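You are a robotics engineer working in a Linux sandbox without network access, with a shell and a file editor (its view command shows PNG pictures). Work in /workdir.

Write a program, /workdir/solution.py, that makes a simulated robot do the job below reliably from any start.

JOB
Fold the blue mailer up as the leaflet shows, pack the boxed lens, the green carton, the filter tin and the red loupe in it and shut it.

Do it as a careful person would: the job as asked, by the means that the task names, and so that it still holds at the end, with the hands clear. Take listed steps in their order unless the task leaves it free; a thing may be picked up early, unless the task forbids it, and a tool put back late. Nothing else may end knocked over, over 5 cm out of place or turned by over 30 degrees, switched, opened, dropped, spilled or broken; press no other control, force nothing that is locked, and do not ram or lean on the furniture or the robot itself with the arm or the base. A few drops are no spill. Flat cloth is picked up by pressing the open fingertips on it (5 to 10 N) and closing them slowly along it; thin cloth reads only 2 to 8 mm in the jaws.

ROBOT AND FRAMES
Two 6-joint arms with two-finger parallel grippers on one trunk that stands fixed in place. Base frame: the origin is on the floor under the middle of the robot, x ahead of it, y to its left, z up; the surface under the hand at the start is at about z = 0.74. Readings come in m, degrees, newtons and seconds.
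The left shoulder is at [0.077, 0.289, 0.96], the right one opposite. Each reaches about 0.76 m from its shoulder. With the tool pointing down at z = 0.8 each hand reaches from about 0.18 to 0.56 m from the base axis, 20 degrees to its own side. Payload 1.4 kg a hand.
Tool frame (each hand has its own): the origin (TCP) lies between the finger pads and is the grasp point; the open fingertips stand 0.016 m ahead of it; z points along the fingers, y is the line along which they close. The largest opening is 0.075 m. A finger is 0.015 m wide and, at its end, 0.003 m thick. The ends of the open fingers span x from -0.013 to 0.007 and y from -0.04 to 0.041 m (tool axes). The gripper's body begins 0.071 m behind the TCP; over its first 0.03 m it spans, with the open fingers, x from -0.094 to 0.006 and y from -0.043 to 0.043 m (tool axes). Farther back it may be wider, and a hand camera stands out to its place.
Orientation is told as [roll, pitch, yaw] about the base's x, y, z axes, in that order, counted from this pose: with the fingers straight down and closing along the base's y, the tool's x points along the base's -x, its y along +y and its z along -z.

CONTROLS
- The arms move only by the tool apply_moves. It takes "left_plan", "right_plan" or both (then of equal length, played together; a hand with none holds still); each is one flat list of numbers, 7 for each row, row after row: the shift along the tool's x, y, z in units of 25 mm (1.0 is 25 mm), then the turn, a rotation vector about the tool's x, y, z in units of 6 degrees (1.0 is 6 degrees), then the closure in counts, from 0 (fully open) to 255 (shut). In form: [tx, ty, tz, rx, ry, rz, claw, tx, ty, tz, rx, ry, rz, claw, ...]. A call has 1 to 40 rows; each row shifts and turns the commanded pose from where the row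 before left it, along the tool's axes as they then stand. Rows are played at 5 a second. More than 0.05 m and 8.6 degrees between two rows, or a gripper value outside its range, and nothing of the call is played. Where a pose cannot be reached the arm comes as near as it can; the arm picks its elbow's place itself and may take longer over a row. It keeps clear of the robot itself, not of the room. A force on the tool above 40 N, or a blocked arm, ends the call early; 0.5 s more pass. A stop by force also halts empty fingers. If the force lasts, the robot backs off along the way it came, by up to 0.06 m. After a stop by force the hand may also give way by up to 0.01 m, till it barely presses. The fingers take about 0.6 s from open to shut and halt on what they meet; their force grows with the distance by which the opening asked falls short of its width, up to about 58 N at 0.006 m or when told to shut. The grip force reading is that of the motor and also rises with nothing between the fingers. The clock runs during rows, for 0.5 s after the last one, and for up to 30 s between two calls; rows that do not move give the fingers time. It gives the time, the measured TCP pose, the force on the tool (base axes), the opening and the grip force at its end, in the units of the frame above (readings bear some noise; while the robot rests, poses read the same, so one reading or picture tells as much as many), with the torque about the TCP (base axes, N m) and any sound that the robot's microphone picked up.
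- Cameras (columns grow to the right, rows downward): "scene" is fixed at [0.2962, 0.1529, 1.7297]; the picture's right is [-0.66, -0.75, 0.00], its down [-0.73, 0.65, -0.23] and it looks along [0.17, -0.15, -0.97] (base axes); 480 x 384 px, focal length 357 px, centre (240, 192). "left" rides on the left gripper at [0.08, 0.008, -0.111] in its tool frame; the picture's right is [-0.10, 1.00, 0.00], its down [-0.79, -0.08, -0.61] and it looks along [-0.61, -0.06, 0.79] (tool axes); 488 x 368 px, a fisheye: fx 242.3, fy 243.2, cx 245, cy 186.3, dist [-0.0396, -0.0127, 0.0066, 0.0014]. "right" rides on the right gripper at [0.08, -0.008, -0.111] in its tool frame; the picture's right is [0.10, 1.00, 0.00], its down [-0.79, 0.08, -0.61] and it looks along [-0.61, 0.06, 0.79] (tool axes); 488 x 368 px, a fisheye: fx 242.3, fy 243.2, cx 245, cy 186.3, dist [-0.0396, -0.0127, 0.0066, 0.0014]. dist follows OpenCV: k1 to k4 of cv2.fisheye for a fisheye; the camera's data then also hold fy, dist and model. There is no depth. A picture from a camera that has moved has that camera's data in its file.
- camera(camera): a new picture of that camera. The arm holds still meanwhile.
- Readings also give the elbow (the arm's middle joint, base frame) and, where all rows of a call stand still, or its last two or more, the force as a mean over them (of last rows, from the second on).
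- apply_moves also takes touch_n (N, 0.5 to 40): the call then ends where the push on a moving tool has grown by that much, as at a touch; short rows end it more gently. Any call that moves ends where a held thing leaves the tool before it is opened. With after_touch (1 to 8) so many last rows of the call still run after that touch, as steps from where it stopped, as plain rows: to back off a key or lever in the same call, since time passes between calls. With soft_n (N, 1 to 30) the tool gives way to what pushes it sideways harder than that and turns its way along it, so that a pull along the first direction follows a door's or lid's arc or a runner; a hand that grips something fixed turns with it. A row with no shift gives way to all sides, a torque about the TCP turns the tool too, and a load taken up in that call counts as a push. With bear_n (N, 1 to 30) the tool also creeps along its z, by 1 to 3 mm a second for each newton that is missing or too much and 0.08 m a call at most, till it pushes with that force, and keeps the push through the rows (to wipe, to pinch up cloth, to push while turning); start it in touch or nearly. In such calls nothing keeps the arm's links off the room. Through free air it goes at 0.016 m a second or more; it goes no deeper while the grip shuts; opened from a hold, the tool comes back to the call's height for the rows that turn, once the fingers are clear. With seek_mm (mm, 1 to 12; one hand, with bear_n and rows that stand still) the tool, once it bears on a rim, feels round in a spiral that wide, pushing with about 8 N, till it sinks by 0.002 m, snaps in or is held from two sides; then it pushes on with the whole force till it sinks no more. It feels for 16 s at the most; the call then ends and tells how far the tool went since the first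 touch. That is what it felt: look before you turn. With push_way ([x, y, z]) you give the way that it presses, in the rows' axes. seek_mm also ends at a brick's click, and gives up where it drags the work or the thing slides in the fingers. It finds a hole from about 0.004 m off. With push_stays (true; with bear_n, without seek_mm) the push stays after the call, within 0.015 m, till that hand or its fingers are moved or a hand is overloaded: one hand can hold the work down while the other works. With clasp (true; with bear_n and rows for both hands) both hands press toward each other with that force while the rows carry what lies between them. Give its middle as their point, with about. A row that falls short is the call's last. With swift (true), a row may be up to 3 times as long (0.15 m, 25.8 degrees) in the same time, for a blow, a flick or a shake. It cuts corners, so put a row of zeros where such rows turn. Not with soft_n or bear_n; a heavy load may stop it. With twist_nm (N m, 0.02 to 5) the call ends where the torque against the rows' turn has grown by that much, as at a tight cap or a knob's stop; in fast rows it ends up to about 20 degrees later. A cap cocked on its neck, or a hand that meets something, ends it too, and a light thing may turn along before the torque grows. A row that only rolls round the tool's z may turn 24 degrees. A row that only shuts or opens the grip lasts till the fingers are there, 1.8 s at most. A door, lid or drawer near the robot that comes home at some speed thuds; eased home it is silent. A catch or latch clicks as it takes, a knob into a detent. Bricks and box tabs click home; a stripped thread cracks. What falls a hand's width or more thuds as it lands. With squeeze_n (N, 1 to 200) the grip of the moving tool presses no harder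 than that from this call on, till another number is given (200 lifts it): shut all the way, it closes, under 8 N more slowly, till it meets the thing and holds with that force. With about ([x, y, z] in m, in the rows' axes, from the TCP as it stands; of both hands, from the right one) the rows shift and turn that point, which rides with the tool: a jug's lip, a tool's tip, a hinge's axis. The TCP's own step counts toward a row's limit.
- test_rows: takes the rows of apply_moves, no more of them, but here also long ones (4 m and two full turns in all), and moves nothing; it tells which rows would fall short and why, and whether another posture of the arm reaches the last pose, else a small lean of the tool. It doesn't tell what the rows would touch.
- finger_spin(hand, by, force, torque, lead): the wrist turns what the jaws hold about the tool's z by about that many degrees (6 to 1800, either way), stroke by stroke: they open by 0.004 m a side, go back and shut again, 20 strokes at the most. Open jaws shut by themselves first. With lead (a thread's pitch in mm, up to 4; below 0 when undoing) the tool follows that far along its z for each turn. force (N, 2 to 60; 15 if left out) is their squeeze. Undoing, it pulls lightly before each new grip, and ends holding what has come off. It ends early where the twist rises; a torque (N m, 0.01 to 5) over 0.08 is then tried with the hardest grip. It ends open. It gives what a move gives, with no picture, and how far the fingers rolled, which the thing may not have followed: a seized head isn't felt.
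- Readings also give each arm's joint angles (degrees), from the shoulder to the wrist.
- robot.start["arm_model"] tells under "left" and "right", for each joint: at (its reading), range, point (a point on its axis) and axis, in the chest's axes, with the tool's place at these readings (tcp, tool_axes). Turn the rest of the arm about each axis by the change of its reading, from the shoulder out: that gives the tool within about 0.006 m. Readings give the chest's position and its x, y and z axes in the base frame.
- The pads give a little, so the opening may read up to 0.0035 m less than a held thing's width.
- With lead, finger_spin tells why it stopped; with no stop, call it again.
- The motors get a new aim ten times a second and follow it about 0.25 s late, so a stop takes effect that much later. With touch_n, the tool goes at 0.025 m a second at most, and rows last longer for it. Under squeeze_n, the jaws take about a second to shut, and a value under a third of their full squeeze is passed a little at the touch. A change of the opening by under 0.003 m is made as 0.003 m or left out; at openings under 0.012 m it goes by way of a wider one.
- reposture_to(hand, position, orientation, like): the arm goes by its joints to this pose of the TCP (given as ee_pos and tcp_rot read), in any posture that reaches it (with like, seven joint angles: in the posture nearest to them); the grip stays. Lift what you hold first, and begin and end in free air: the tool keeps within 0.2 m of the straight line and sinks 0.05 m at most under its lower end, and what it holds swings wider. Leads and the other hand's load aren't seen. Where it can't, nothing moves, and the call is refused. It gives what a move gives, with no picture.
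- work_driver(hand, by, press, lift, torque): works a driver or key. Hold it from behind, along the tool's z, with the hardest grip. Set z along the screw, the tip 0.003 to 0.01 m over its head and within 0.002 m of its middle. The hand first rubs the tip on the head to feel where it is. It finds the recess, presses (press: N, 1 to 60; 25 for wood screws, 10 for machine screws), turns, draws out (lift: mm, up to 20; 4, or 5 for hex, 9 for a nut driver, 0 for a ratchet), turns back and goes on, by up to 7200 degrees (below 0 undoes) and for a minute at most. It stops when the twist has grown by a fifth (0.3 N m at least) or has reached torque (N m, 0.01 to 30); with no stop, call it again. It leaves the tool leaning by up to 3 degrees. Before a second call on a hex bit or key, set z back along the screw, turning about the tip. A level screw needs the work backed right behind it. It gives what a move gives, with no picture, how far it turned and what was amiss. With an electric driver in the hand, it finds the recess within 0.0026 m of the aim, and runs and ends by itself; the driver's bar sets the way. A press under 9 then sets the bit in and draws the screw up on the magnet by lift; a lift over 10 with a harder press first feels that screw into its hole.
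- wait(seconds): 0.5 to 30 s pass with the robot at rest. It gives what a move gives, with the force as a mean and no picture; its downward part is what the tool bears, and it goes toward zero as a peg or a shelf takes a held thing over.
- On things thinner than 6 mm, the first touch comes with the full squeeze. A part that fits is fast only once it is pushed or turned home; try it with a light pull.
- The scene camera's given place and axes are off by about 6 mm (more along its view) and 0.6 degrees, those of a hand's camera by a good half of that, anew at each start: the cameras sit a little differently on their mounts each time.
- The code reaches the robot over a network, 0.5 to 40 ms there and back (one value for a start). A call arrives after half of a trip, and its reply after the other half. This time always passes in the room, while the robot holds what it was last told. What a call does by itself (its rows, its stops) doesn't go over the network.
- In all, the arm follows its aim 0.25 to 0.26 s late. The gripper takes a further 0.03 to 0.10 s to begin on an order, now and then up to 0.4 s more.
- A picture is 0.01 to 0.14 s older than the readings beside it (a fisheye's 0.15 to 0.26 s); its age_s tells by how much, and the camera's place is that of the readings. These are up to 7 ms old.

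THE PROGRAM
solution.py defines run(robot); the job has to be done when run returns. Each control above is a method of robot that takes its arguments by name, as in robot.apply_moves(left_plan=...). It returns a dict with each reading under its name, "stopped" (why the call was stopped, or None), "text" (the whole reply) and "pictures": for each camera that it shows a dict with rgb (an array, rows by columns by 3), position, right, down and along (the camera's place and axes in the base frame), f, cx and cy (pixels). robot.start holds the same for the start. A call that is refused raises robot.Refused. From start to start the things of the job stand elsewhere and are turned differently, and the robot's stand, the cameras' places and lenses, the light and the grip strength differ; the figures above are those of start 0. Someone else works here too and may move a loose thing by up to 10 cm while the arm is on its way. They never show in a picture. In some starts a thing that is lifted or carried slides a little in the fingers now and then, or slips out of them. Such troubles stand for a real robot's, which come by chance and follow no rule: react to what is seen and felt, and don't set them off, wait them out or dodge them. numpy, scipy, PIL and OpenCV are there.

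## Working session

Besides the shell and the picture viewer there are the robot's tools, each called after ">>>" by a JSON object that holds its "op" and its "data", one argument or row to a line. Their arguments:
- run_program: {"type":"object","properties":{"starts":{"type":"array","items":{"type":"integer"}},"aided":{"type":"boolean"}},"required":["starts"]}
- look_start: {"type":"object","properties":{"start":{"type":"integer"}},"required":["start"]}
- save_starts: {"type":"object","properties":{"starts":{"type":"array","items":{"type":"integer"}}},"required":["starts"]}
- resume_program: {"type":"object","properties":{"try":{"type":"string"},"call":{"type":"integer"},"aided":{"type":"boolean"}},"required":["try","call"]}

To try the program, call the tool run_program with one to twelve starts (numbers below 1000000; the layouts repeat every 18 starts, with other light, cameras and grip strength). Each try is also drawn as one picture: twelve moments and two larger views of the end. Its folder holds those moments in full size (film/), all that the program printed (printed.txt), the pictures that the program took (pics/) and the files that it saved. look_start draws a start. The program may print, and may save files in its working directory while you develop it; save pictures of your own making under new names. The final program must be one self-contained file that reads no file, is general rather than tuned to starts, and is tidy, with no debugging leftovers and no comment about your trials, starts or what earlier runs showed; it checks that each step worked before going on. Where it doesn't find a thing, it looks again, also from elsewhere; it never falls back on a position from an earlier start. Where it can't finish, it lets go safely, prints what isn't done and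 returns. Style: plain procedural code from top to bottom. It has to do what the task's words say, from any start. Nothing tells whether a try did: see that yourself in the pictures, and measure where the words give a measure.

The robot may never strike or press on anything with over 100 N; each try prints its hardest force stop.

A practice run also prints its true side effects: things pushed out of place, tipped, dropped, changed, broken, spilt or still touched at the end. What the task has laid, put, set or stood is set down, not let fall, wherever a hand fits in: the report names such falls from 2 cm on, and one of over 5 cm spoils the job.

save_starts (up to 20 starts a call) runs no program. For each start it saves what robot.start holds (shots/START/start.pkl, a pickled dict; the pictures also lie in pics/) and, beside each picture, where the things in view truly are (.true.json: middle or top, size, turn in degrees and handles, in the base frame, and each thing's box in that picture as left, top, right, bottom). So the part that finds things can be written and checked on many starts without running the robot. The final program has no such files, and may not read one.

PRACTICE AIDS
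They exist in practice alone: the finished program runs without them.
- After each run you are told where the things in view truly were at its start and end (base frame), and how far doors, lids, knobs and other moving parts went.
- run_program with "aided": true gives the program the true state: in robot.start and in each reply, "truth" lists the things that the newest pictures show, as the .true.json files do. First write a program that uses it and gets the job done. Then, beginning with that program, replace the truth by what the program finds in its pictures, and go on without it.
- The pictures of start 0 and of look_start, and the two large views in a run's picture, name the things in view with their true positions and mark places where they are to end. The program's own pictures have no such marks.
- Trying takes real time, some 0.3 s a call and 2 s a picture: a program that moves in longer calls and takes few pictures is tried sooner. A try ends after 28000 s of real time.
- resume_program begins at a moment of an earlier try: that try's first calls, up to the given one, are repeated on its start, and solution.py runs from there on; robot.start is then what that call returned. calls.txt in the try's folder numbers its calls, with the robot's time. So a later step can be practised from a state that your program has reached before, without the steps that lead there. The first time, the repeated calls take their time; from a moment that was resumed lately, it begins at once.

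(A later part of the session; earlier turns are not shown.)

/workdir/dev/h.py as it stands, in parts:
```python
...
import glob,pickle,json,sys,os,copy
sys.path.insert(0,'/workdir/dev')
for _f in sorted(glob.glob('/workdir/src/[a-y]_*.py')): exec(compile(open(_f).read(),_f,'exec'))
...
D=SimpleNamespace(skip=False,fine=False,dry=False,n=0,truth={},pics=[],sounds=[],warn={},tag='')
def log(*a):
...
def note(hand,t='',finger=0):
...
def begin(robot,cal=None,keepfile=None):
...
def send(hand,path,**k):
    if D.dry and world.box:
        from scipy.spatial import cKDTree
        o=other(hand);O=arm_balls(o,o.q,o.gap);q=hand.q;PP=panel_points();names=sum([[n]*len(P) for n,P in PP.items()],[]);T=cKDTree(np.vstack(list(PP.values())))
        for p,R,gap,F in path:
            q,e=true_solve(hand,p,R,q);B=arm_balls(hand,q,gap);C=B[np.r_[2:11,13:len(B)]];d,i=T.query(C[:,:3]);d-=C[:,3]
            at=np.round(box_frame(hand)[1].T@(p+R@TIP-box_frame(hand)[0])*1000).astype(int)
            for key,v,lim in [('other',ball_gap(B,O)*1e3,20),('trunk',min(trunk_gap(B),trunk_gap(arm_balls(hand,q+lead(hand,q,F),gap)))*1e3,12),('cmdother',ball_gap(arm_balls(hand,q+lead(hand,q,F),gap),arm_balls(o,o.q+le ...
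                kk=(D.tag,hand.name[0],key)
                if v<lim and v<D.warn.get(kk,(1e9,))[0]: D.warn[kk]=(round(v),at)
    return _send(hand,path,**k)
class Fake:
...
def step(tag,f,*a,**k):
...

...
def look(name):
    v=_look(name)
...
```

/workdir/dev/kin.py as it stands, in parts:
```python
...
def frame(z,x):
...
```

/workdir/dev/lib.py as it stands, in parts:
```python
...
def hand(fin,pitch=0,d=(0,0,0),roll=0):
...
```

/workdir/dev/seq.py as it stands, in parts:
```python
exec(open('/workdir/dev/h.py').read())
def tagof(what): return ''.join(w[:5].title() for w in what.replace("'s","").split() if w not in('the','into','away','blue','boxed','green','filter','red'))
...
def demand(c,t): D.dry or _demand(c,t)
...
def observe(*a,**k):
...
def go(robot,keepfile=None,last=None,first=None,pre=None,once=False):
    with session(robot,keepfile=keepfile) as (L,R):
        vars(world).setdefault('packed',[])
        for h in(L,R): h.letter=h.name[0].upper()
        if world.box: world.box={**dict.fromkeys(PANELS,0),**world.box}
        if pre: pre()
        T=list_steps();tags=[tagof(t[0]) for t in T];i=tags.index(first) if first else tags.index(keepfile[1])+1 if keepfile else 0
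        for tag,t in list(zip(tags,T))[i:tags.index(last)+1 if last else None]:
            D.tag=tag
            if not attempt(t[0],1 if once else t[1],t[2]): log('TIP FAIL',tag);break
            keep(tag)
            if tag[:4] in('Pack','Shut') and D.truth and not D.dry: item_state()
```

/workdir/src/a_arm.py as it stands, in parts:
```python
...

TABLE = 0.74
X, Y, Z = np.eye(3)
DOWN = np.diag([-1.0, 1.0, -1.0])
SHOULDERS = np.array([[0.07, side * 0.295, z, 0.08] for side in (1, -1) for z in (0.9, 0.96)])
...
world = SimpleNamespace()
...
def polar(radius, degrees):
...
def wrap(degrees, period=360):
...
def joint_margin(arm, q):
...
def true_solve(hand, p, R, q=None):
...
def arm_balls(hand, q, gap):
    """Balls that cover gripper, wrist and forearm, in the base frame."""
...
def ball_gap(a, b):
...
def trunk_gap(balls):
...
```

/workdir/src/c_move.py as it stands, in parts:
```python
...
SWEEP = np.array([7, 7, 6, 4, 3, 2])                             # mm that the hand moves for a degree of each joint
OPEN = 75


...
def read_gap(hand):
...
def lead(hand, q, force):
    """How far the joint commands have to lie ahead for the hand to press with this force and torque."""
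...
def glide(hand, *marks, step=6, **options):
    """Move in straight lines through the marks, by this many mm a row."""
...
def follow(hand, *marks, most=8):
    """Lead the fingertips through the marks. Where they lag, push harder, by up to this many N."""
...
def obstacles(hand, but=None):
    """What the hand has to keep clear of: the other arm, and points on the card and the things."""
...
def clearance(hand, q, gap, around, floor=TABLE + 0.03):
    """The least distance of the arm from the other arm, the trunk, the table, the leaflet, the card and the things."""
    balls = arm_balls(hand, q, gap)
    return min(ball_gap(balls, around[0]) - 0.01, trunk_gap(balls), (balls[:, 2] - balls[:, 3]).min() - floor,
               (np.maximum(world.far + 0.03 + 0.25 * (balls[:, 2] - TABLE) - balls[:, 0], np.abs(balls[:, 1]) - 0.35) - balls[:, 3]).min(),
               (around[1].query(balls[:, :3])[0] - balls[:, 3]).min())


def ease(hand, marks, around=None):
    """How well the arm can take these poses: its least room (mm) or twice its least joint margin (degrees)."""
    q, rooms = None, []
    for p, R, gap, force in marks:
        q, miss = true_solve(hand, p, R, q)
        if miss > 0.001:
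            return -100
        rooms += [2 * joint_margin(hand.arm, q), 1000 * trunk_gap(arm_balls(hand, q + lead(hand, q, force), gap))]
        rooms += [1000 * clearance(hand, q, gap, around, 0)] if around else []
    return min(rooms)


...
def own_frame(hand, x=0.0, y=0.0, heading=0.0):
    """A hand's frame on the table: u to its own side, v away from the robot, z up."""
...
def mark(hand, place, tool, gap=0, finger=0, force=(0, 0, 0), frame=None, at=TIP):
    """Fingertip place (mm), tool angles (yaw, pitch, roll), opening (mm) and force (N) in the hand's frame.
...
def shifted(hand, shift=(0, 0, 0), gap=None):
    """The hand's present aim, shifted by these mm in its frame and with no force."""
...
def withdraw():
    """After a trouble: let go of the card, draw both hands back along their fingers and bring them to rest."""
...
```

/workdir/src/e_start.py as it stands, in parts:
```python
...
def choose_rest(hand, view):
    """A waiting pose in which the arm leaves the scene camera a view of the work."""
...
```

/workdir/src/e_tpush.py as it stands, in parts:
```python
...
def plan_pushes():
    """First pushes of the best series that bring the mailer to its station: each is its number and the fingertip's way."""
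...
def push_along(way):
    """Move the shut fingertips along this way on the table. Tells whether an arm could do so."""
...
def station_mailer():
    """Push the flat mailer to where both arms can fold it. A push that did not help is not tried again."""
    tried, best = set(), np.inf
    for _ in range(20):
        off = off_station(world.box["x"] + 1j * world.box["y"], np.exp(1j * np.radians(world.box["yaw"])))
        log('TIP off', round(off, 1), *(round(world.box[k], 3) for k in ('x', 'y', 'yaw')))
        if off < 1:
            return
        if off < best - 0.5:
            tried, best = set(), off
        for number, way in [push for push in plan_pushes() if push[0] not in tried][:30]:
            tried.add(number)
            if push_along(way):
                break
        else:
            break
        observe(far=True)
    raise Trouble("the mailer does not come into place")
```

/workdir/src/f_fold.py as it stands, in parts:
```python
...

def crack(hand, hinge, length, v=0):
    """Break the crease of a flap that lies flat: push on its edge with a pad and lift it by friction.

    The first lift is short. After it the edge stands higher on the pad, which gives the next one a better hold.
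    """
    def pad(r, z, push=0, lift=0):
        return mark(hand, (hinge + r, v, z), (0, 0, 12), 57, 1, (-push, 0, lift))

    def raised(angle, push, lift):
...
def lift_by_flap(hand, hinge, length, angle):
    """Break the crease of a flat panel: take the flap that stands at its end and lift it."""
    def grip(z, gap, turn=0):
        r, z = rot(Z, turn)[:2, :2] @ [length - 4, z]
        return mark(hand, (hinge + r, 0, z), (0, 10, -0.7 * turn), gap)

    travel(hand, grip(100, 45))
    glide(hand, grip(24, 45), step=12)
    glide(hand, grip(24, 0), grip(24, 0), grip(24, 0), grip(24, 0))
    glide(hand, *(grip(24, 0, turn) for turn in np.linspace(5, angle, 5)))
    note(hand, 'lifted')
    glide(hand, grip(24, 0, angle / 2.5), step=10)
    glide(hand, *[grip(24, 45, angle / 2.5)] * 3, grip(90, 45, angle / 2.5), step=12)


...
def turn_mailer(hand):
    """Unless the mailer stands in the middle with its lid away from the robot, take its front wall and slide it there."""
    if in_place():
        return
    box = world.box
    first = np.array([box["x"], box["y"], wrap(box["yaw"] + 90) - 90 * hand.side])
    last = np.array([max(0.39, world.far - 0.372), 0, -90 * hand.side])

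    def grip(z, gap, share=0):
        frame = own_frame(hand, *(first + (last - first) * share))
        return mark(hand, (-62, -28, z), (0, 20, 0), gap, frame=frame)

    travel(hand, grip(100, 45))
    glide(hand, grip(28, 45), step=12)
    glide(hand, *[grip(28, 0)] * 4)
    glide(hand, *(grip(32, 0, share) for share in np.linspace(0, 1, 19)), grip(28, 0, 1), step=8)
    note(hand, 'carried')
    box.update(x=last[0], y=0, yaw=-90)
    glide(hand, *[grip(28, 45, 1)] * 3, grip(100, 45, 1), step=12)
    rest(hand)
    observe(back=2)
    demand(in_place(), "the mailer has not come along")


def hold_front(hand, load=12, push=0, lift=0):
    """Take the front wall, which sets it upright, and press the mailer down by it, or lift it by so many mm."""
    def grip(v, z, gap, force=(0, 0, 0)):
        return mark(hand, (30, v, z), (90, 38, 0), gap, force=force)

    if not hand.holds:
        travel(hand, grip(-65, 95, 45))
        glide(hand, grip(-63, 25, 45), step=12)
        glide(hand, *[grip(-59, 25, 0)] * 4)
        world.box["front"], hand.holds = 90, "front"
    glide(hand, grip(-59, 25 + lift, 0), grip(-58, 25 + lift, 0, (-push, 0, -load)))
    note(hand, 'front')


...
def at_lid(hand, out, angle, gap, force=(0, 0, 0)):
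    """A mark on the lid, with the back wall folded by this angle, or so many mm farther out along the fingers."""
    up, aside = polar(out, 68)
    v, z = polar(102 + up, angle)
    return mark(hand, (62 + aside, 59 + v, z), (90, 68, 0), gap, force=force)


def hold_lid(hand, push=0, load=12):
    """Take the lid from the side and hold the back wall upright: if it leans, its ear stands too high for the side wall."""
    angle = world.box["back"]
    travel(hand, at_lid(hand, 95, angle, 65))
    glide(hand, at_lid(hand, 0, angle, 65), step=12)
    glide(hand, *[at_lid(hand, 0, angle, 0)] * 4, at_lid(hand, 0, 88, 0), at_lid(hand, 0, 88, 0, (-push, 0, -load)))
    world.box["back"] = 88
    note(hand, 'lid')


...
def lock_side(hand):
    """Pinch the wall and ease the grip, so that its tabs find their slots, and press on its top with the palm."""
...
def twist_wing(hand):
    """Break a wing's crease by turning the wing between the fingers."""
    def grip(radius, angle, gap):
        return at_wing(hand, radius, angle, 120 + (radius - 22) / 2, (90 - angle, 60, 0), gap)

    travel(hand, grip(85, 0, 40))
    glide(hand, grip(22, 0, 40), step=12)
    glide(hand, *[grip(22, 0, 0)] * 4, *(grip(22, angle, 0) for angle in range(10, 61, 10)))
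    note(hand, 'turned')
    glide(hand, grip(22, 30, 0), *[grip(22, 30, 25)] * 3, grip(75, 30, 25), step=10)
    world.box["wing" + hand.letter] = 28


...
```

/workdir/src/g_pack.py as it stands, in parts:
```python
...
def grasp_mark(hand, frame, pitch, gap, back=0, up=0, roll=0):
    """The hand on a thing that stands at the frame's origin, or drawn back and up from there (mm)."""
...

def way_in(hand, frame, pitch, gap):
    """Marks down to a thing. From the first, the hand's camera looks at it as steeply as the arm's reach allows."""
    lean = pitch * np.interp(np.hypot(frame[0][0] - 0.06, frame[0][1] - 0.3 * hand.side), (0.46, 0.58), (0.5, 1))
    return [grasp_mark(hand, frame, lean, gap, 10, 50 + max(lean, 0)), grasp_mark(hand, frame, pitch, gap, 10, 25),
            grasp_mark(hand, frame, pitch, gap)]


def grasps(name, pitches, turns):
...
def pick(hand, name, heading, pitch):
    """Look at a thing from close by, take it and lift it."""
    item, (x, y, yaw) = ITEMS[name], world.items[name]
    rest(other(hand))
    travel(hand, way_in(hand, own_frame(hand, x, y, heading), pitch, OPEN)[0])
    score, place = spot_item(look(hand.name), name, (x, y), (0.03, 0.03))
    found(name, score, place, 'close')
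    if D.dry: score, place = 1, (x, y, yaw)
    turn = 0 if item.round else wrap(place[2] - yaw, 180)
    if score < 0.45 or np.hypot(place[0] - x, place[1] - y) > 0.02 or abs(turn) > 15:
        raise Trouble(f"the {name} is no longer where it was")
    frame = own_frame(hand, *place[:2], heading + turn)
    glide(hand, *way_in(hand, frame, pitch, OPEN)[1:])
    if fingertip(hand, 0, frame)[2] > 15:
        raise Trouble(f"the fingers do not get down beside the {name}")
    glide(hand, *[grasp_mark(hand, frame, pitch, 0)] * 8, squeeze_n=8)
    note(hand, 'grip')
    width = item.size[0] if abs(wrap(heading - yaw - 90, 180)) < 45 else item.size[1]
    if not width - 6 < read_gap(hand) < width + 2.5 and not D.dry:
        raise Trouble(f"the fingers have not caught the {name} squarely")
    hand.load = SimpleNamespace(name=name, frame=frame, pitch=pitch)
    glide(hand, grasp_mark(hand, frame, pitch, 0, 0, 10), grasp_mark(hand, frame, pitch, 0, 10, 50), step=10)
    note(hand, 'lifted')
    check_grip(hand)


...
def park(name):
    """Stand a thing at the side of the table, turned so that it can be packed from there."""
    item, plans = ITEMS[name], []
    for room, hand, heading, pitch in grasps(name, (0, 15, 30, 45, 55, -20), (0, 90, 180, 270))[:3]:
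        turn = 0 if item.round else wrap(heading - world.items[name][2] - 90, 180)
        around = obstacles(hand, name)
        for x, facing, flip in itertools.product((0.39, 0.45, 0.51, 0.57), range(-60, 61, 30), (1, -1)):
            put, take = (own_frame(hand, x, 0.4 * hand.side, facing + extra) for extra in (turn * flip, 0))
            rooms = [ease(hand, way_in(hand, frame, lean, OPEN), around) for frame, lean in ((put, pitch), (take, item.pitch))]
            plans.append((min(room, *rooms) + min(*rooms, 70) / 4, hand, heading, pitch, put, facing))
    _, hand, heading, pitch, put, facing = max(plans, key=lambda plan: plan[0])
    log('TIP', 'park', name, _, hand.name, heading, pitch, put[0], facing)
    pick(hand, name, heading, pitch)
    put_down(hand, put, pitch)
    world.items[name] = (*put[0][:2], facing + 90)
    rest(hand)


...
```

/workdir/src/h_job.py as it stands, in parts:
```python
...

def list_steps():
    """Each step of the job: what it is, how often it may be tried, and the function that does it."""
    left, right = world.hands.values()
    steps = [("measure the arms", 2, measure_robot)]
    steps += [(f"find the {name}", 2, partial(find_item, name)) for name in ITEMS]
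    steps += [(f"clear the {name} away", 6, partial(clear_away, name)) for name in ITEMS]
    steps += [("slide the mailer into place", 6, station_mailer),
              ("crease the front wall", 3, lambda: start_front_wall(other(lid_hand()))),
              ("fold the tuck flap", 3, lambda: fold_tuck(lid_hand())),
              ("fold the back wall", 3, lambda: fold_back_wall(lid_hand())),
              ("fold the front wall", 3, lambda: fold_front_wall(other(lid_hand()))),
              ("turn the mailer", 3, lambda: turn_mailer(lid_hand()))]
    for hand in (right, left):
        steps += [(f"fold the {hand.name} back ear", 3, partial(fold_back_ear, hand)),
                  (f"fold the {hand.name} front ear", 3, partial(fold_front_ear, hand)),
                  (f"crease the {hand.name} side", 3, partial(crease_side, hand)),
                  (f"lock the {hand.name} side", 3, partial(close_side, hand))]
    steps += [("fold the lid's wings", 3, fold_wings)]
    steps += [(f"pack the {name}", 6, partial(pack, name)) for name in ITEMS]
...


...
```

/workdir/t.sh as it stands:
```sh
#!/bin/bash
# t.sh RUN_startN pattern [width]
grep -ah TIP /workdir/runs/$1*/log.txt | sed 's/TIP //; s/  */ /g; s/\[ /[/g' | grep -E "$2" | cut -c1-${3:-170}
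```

```bash
cd /workdir && python3 - <<'E'
import sys
sys.path.insert(0,'/workdir/dev');from ed import *
fun('src/a_arm.py','trunk_gap','''def trunk_gap(hand, q):
    """How far the arm is from the trunk. The robot itself keeps a wider berth for the gripper, as if that were open."""
    balls = arm_balls(hand, q, OPEN / 1000)
    balls[:34, 3] += 0.012
    outside = np.maximum(np.maximum([-0.2, -0.42, 0.5] - balls[:, :3], balls[:, :3] - [0.155, 0.42, 0.87]), 0)
    return min((np.linalg.norm(outside, axis=1) - balls[:, 3]).min(), ball_gap(balls, SHOULDERS))
''')
sub('src/c_move.py','OPEN = 75\n','')
sub('src/a_arm.py','TABLE = 0.74\n','TABLE = 0.74\nOPEN = 75           # mm between the open fingers\n')
sub('src/c_move.py','trunk_gap(balls), (balls','trunk_gap(hand, q), (balls')
sub('src/c_move.py','1000 * trunk_gap(arm_balls(hand, q + lead(hand, q, force), gap))]','1000 * trunk_gap(hand, q + lead(hand, q, force))]')
sub('dev/h.py',"min(trunk_gap(B),trunk_gap(arm_balls(hand,q+lead(hand,q,F),gap)))*1e3,12)","min(trunk_gap(hand,q),trunk_gap(hand,q+lead(hand,q,F)))*1e3,8)")
E
cat > /tmp/t.py <<'E'
exec(open('/workdir/dev/seq.py').read())
r=Fake(2);L,R=begin(r);T={t['name']:t for t in r.start['truth']};m=T['blue mailer']
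world.box=dict(dict.fromkeys(PANELS,0),x=m['centre'][0],y=m['centre'][1],yaw=m['yaw']);world.far=.62
v=look('scene')
for h in(L,R): choose_rest(h,v);h.q=true_solve(h,*h.rest)[0]
world.items={k:(*T[k]['centre'][:2],T[k]['yaw']) for k in ITEMS if k in T}
x,y,yaw=world.items['green carton']
for h in(L,R):
  for turn in(0,90,180,270):
    for p in(-40,-30,-20,-10,0,15,30,45):
        M=way_in(h,own_frame(h,x,y,yaw+90+turn),p,OPEN);q=None;o=[]
        for mm in M:
            q,e=true_solve(h,*mm[:2],q);o.append((round(e*1e3),round(joint_margin(h.arm,q)),round(trunk_gap(h,q)*1e3),round(clearance(h,q,.075,obstacles(h,'green carton'),0)*1e3)))
        if max(a[0] for a in o)<2 and o[-1][2]>-10: print(h.name,wrap(yaw+90+turn),p,o)
E
python3 /tmp/t.py
```

```text
left 67.0 -40 [(0, 24, -9, -9), (0, 32, -4, -4), (0, 34, -1, -1)]
left 67.0 -30 [(0, 23, -11, -11), (0, 26, -6, -6), (0, 28, -2, -2)]
left 67.0 -20 [(0, 22, -13, -13), (0, 22, -9, -9), (0, 22, -6, -6)]
left 67.0 -10 [(0, 21, -15, -15), (0, 19, -13, -13), (0, 18, -9, -9)]
left -23.0 -40 [(0, 39, 10, 10), (0, 26, 13, 13), (0, 28, 22, 20)]
left -23.0 -30 [(0, 41, -3, -3), (0, 35, 12, 12), (0, 38, 22, 22)]
left -23.0 -20 [(0, 37, -14, -14), (0, 44, 12, 12), (0, 46, 17, 17)]
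left -23.0 -10 [(0, 33, -25, -25), (0, 35, -13, -13), (0, 36, -6, -6)]
```

```bash
cd /workdir && python3 - <<'E'
import sys
sys.path.insert(0,'/workdir/dev');from ed import *
P='src/g_pack.py';F='src/f_fold.py'
fun(P,'way_in','''def way_in(hand, frame, pitch, gap):
    """Marks down to a thing. From the first, the hand's camera looks at it as steeply as the arm's reach allows."""
    lean = max(pitch, 0) * np.interp(np.hypot(frame[0][0] - 0.06, frame[0][1] - 0.3 * hand.side), (0.46, 0.58), (0.5, 1))
    back = 10 if pitch >= 0 else -5
    return [grasp_mark(hand, frame, min(lean, pitch), gap, back, 50 + lean), grasp_mark(hand, frame, pitch, gap, back, 25),
            grasp_mark(hand, frame, pitch, gap)]
''')
sub(P,'(0, 15, 30, 45, 55, -20)','(0, 15, 30, 45, 55, -15, -30)')
sub(P,'grasp_mark(hand, frame, pitch, 0, 10, 50), step=10)','grasp_mark(hand, frame, pitch, 0, 10 * np.sign(pitch), 50), step=10)')
sub('src/e_tpush.py','''        for number, way in [push for push in plan_pushes() if push[0] not in tried][:30]:
            tried.add(number)
            if push_along(way):
                break
        else:
            break
        observe(far=True)
''','''        try:
            for number, way in [push for push in plan_pushes() if push[0] not in tried][:30]:
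                tried.add(number)
                if push_along(way):
                    break
        except Trouble as trouble:
            print(f"Pushing the mailer: {trouble}.")
            failed(trouble)
            withdraw()
        observe(far=True)
''')
sub('src/h_job.py','("slide the mailer into place", 6,','("slide the mailer into place", 2,')
# checked pinch
sub(F,'def crack(','''def pinch(hand, pose):
    """Shut the fingers on the card."""
    glide(hand, *[pose] * 5)
    log('TIP pinch', round(read_gap(hand), 1))
    demand(0.6 < read_gap(hand) < 8, "the fingers have not caught the card")


def crack(''')
sub(F,'    glide(hand, grip(24, 0), grip(24, 0), grip(24, 0), grip(24, 0))\n','    pinch(hand, grip(24, 0))\n')
sub(F,'    glide(hand, *[grip(28, 0)] * 4)\n','    pinch(hand, grip(28, 0))\n')
sub(F,'        glide(hand, *[grip(-59, 25, 0)] * 4)\n','        pinch(hand, grip(-59, 25, 0))\n')
sub(F,'    glide(hand, *[at_lid(hand, 0, angle, 0)] * 4, at_lid','    pinch(hand, at_lid(hand, 0, angle, 0))\n    glide(hand, at_lid')
sub(F,'    glide(hand, *[grip(22, 0, 0)] * 4, *(','    pinch(hand, grip(22, 0, 0))\n    glide(hand, *(')
sub(F,'''    v, z = polar(102 + up, angle)
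    return mark(hand, (62 + aside,''','''    v, z = polar(104 + up, angle)
    return mark(hand, (69 + aside,''')
sub('dev/seq.py',"D.tag=tag\n","D.tag=tag;hook(tag)\n")
sub('dev/seq.py',"def go(","def hook(tag): pass\ndef go(")
E
cat > solution.py <<'E'
exec(open('/workdir/dev/seq.py').read())
_failed=failed
def failed(e): _failed(e);D.skip=False
def run(robot): D.skip=True;go(robot,('106_start21','CreasRightSide'),'LockRightSide')
if __name__=='__main__': run(Fake(3))
E
cd /tmp; python3 /workdir/solution.py
```

```text
  near ('LockRightSide', 'l', 'wingL') (-10, array([69, 99, 96]))
  near ('LockRightSide', 'r', 'innerR') (-11, array([106,   0,  58]))
  near ('LockRightSide', 'r', 'topR') (2, array([ 80, -10,  53]))
  near ('LockRightSide', 'r', 'tuck') (-5, array([118,  26,  41]))
  near ('LockRightSide', 'r', 'wingR') (2, array([155,  34,  58]))
```

>>> {"op": "resume_program", "data": {
  "try": "106_start21",
  "call": 477,
  "aided": true
}}

```text
start 21: the program ran to its end; ended at 1229 s after 93 calls; force stops 0; side effects: none; picture: runs/109_start21/film.png
truly, at the start (base frame, m): blue mailer middle [0.401, 0.036, 0.741], turned -69.0 degrees; boxed lens middle [0.477, 0.282, 0.753], turned -70.0 degrees; blue mailer inside top [0.405, 0.037, 0.743], turned -69.0 degrees; green carton middle [0.352, 0.294, 0.751], turned 22.0 degrees; filter tin middle [0.354, -0.229, 0.75], turned 145.0 degrees; red loupe middle [0.66, -0.083, 0.754], turned -6.0 degrees; blue mailer left wall top middle [0.346, 0.18, 0.741], turned to 0.0 degrees (shut 90.0, open 0.0); blue mailer left outer wall middle [0.357, 0.15, 0.741], turned to -0.0 degrees (shut 90.0, open 0.0); blue mailer left inner wall middle [0.335, 0.21, 0.741], turned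 to 0.0 degrees (shut 90.0, open 0.0); blue mailer left back ear middle [0.441, 0.175, 0.741], turned to 0.0 degrees (shut 90.0, open 0.0); blue mailer left front ear middle [0.279, 0.113, 0.741], turned to -0.0 degrees (shut 90.0, open 0.0); blue mailer back wall middle [0.483, 0.067, 0.741], turned to -0.0 degrees (shut 90.0, open 0.0); blue mailer front wall middle [0.319, 0.005, 0.741], turned to 0.0 degrees (shut 90.0, open 0.0); blue mailer left lid wing middle [0.529, 0.195, 0.741], turned to 0.0 degrees (shut 90.0, open 0.0); blue mailer right front ear middle [0.361, -0.104, 0.741], turned to -0.0 degrees (shut 90.0, open 0.0); blue mailer lid middle [0.564, 0.098, 0.741], turned to -0.0 degrees (shut 90.0, open 0.0)
truly, at the end (base frame, m): blue mailer middle [0.429, 0.0, 0.741], turned -86.0 degrees; boxed lens middle [0.442, 0.404, 0.753], turned 31.0 degrees; blue mailer inside top [0.433, 0.0, 0.743], turned -86.0 degrees; green carton middle [0.381, 0.405, 0.751], turned 92.0 degrees; filter tin middle [0.392, -0.396, 0.75], turned 85.0 degrees; red loupe middle [0.579, -0.394, 0.754], turned -125.0 degrees; blue mailer left inner wall middle [0.416, 0.186, 0.742], turned to -0.0 degrees (shut 90.0, open 0.0); blue mailer left wall top middle [0.418, 0.154, 0.742], turned to 0.0 degrees (shut 90.0, open 0.0); blue mailer left front ear middle [0.346, 0.105, 0.769], turned to -36.4 degrees (shut 90.0, open 0.0); blue mailer right front ear middle [0.401, -0.092, 0.77], turned to 89.5 degrees (shut 90.0, open 0.0); blue mailer left lid wing middle [0.484, 0.107, 0.858], turned to -0.4 degrees (shut 90.0, open 0.0); blue mailer right wall top middle [0.435, -0.09, 0.8], turned to 87.4 degrees (shut 90.0, open 0.0); blue mailer left outer wall middle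 [0.421, 0.122, 0.742], turned to 0.2 degrees (shut 90.0, open 0.0); blue mailer right lid wing middle [0.497, -0.099, 0.858], turned to 1.0 degrees (shut 90.0, open 0.0); blue mailer right outer wall middle [0.435, -0.094, 0.771], turned to 89.5 degrees (shut 90.0, open 0.0); blue mailer right inner wall middle [0.435, -0.086, 0.771], turned to 91.9 degrees (shut 90.0, open 0.0)
truly, parts that move: blue mailer left wall top turns from 90 (shut) to 0 (open) degrees: 0 at the start, 0 to 0 on the way, 0 at the end; blue mailer left outer wall turns from 90 (shut) to 0 (open) degrees: -0 at the start, -0 to 0.6 on the way, 0.2 at the end; blue mailer left inner wall turns from 90 (shut) to 0 (open) degrees: 0 at the start, 0 to 0 on the way, -0 at the end; blue mailer left back ear turns from 90 (shut) to 0 (open) degrees: 0 at the start, 0 to 0 on the way, 0 at the end; blue mailer left front ear turns from 90 (shut) to 0 (open) degrees: -0 at the start, -36.9 to -0 on the way, -36.4 at the end; blue mailer back wall turns from 90 (shut) to 0 (open) degrees: -0 at the start, -0 to 87.9 on the way, 87.7 at the end; blue mailer front wall turns from 90 (shut) to 0 (open) degrees: 0 at the start, 0 to 87.9 on the way, 87.9 at the end; blue mailer left lid wing turns from 90 (shut) to 0 (open) degrees: 0 at the start, -1.9 to 0 on the way, -0.4 at the end
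Trying to lock the right side: the tabs have not clicked into their slots.
Trying to lock the right side: the tabs have not clicked into their slots.
```

```bash
cd /workdir; ./t.sh 109 . 190 | sed 's/ F \[/ F[/; s/ o[0-9]* / /' | sed -n '1,2p;12,45p'
```

```text
pinch 2.2
482 l lid [72 64 95] F[4 1 11] g2 front=84 back=87 lid=3 tuck=86 fearR=93 bearR=84 outerR=48 topR=10 fearL=-36 X=410 Y=5 yaw=-88
498 r (62, 28) [69 -4 25] F[1 -3 2] g27 innerR=56
499 r (67, 24) [65 16 27] F[0 -3 2] g31 fearR=89 outerR=89 innerR=50
retry LockRightSide call 503: the tabs have not clicked into their slots | demand:31 < demand:10 < close_side:369 l:[367. -101. 171.] g50 r:[364. -106. 171.] g31 back=73 tuck=75 outerR=51 to
seen 0.64 n0 x+4.9 y-1.2 yaw+0.6 front+5(85) innerR+30(25)
pinch 2.2
510 l lid [70 68 101] F[1 2 12] g2 front=84 back=87 X=423
512 r (112, 80) [114 -9 78] F[0 1 1] g70 bearR=84
513 r (82, 82) [77 -10 86] F[0 0 0] g55 bearR=86 outerR=63 topR=60
514 r (64, 72) [58 -10 78] F[2 0 0] g48 bearR=89 outerR=85 topR=56
515 r (60, 63) [57 -11 65] F[1 1 2] g45 topR=68 innerR=28
516 r (56, 48) [56 -18 42] F[2 -1 2] g42 topR=80 innerR=46
517 r (58, 38) [60 -19 28] F[0 1 4] g39 outerR=88 topR=95 innerR=49
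518 r (62, 28) [61 -6 24] F[0 -2 1] g36 
519 r (67, 24) [65 17 27] F[1 -3 1] g32 front=86 topR=97
520 r palm [97 31 25] F[-1 -2 1] g29 innerR=53
521 r pinched [97 32 24] F[4 -11 14] g19 outerR=90 topR=86 innerR=78
522 r pressed [95 33 24] F[2 -12 23] g17 topR=80 innerR=86
524 r pinched [94 38 24] F[-1 -1 4] g9 topR=70 innerR=110 yaw=-86
525 r pressed [95 36 16] F[-1 -2 20] g15 innerR=108
527 r pinched [95 35 18] F[0 -1 2] g9 lid=4 innerR=111
528 r pressed [96 36 15] F[0 -4 24] g15 innerR=108
530 r pinched [95 37 19] F[-1 0 4] g9 innerR=110
531 r pressed [96 37 15] F[1 -1 22] g15 
retry LockRightSide call 538: the tabs have not clicked into their slots | demand:31 < demand:10 < close_side:369 l:[373. -98. 171.] g51 r:[358. -124. 172.] g30 lid=1
seen 0.81 n0 x+0.2 y+0.2 yaw+0.0 front+5(85) topR-18(70) innerR-53(108)
pinch 2.2
545 l lid [70 66 101] F[3 1 13] g2 lid=3 X=429
547 r (112, 80) [113 -8 79] F[0 0 1] g70 innerR=108
548 r (82, 82) [77 -11 84] F[0 1 0] g57 
549 r (64, 72) [55 -13 77] F[0 0 -1] g47 
550 r (60, 63) [61 -13 61] F[2 -1 1] g44 outerR=82 topR=57 innerR=64
551 r (56, 48) [57 -19 42] F[0 -1 2] g44 topR=53 innerR=77
552 r (58, 38) [62 -23 26] F[1 0 1] g41 outerR=87 topR=63 innerR=85
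553 r (62, 28) [64 -2 25] F[-1 -1 1] g35 front=84 topR=66 innerR=83
```

```bash
cd /workdir && ./t.sh 109 . 150 | sed 's/ F \[/ F[/; s/ o[0-9]* / /' | sed -n '46,60p'; python3 - <<'E'
import sys
sys.path.insert(0,'/workdir/dev');from ed import *
F='src/f_fold.py'
fun(F,'lock_side','''def lock_side(hand):
    """Pinch the wall, which brings its tabs over their slots. Then ease the grip and press on its top with the palm."""
    def palm(z, gap, load=0):
        return mark(hand, (90 - max(gap - 16, 0) / 2, 28, z), (0, 51, 0), gap, force=(0, 1, -load), at=PALM)

    def squeeze(*stations):
        glide(hand, *(palm(*station) for station in stations for _ in range(3)), step=3)
        note(hand, stations[-1], 1)

    follow(hand, palm(24, 30))
    note(hand, 'palm', 1)
    squeeze((23, 22), (23, 17), (23, 12), (23, 6))
    for load in (12, 16, 20, 22):
        squeeze((20, 6), (18, 11))
        squeeze((13, 11, 4), (12, 11, 8), (12, 11, load))
        if not world.clicks:
            squeeze((12, 14, load), (12, 10, load))
        glide(hand, palm(12, 12, 3))
        if world.clicks:
            break
    glide(hand, *[palm(18, 20)] * 2, *[palm(22, 30)] * 2)
    glide(hand, shifted(hand, (0, -30, 16)), shifted(hand, (0, -50, 50)), shifted(hand, (20, -65, 90)), step=12)
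''')
E
cat > solution.py <<'E'
exec(open('/workdir/dev/seq.py').read())
def run(robot): go(robot)
E
```

```text
554 r (67, 24) [69 23 31] F[1 -3 2] g29 topR=69 innerR=80
557 r palm [96 35 27] F[0 0 2] g29 innerR=82
558 r pinched [96 38 25] F[1 -5 9] g9 outerR=90 innerR=111
559 r pressed [95 40 17] F[-1 -1 10] g13 innerR=104
561 r pinched [96 37 18] F[-1 0 2] g9 innerR=110
562 r pressed [97 36 13] F[-1 0 14] g15 topR=88 innerR=92 heard: click, click click, click
seen 0.73 n0 x-0.9 y-2.0 yaw-0.1
== keep LockRightSide call 570 front=88 lid=2
```

```bash
cd /workdir && python3 - <<'E'
import sys
sys.path.insert(0,'/workdir/dev');from ed import *
J='src/h_job.py'
sub(J,'def list_steps():','''def in_the_middle(step, *arguments):
    """Do a step once the mailer, if it has crept away, is back in its place."""
    turn_mailer(world.hands[1])
    step(*arguments)


def list_steps():''')
s=open(J).read()
for n in('fold_back_ear','fold_front_ear','crease_side','close_side'): s=s.replace(f'partial({n}, hand)',f'partial(in_the_middle, {n}, hand)')
s=s.replace('''3, fold_wings)]''','''3, partial(in_the_middle, fold_wings)),
              ("straighten the mailer", 3, partial(turn_mailer, left))]''')
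open(J,'w').write(s)
E
cat > r.sh <<'E'
#!/bin/bash
# r.sh RUN: outcome per start
for d in /workdir/runs/$1*; do echo "# ${d##*/}: $(grep -a 'keep' $d/log.txt | tail -1 | cut -c13-40) carried:$(grep -ac carried $d/log.txt) rounds:$(grep -aE ' \(18, 11\)' $d/log.txt | awk '{printf $3}')"; grep -aE "retry|FAIL" $d/log.txt | sed 's/TIP //; s/  */ /g; s/demand:[0-9]* < //g; s/send:[0-9]* < //g; s/the commanded pose is now the measured one//' | cut -c1-${2:-200}; done
E
chmod +x r.sh; cat > /tmp/d.py <<'E'
exec(open('/workdir/dev/seq.py').read())
def pre(): world.box['x']+=.035
go(Fake(4),('106_start22','LockLeftSide'),pre=pre)
E
cd /tmp; python3 d.py
```

```text
  near ('FoldLidWings', 'l', 'front') (-1, array([ 28, -62,  28]))
  near ('FoldLidWings', 'r', 'wingR') (-10, array([ 55,  59, 106]))
  near ('FoldLidWings', 'l', 'wingL') (-10, array([ 55,  59, 106]))
  near ('PackLens', 'l', 'tuck') (2, array([32, 31, 10]))
  near ('PackLens', 'l', 'wingL') (3, array([32, 16, 17]))
  near ('PackCarto', 'l', 'tuck') (1, array([-31,  -8,  35]))
  near ('PackCarto', 'l', 'wingR') (-1, array([-31,  16,  17]))
  near ('PackTin', 'r', 'tuck') (2, array([-32, -28,  73]))
  near ('PackLoupe', 'r', 'tuck') (-4, array([ 30, -18,  10]))
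  near ('ShutLid', 'r', 'tuck') (-9, array([  0,  -7, 126]))
```

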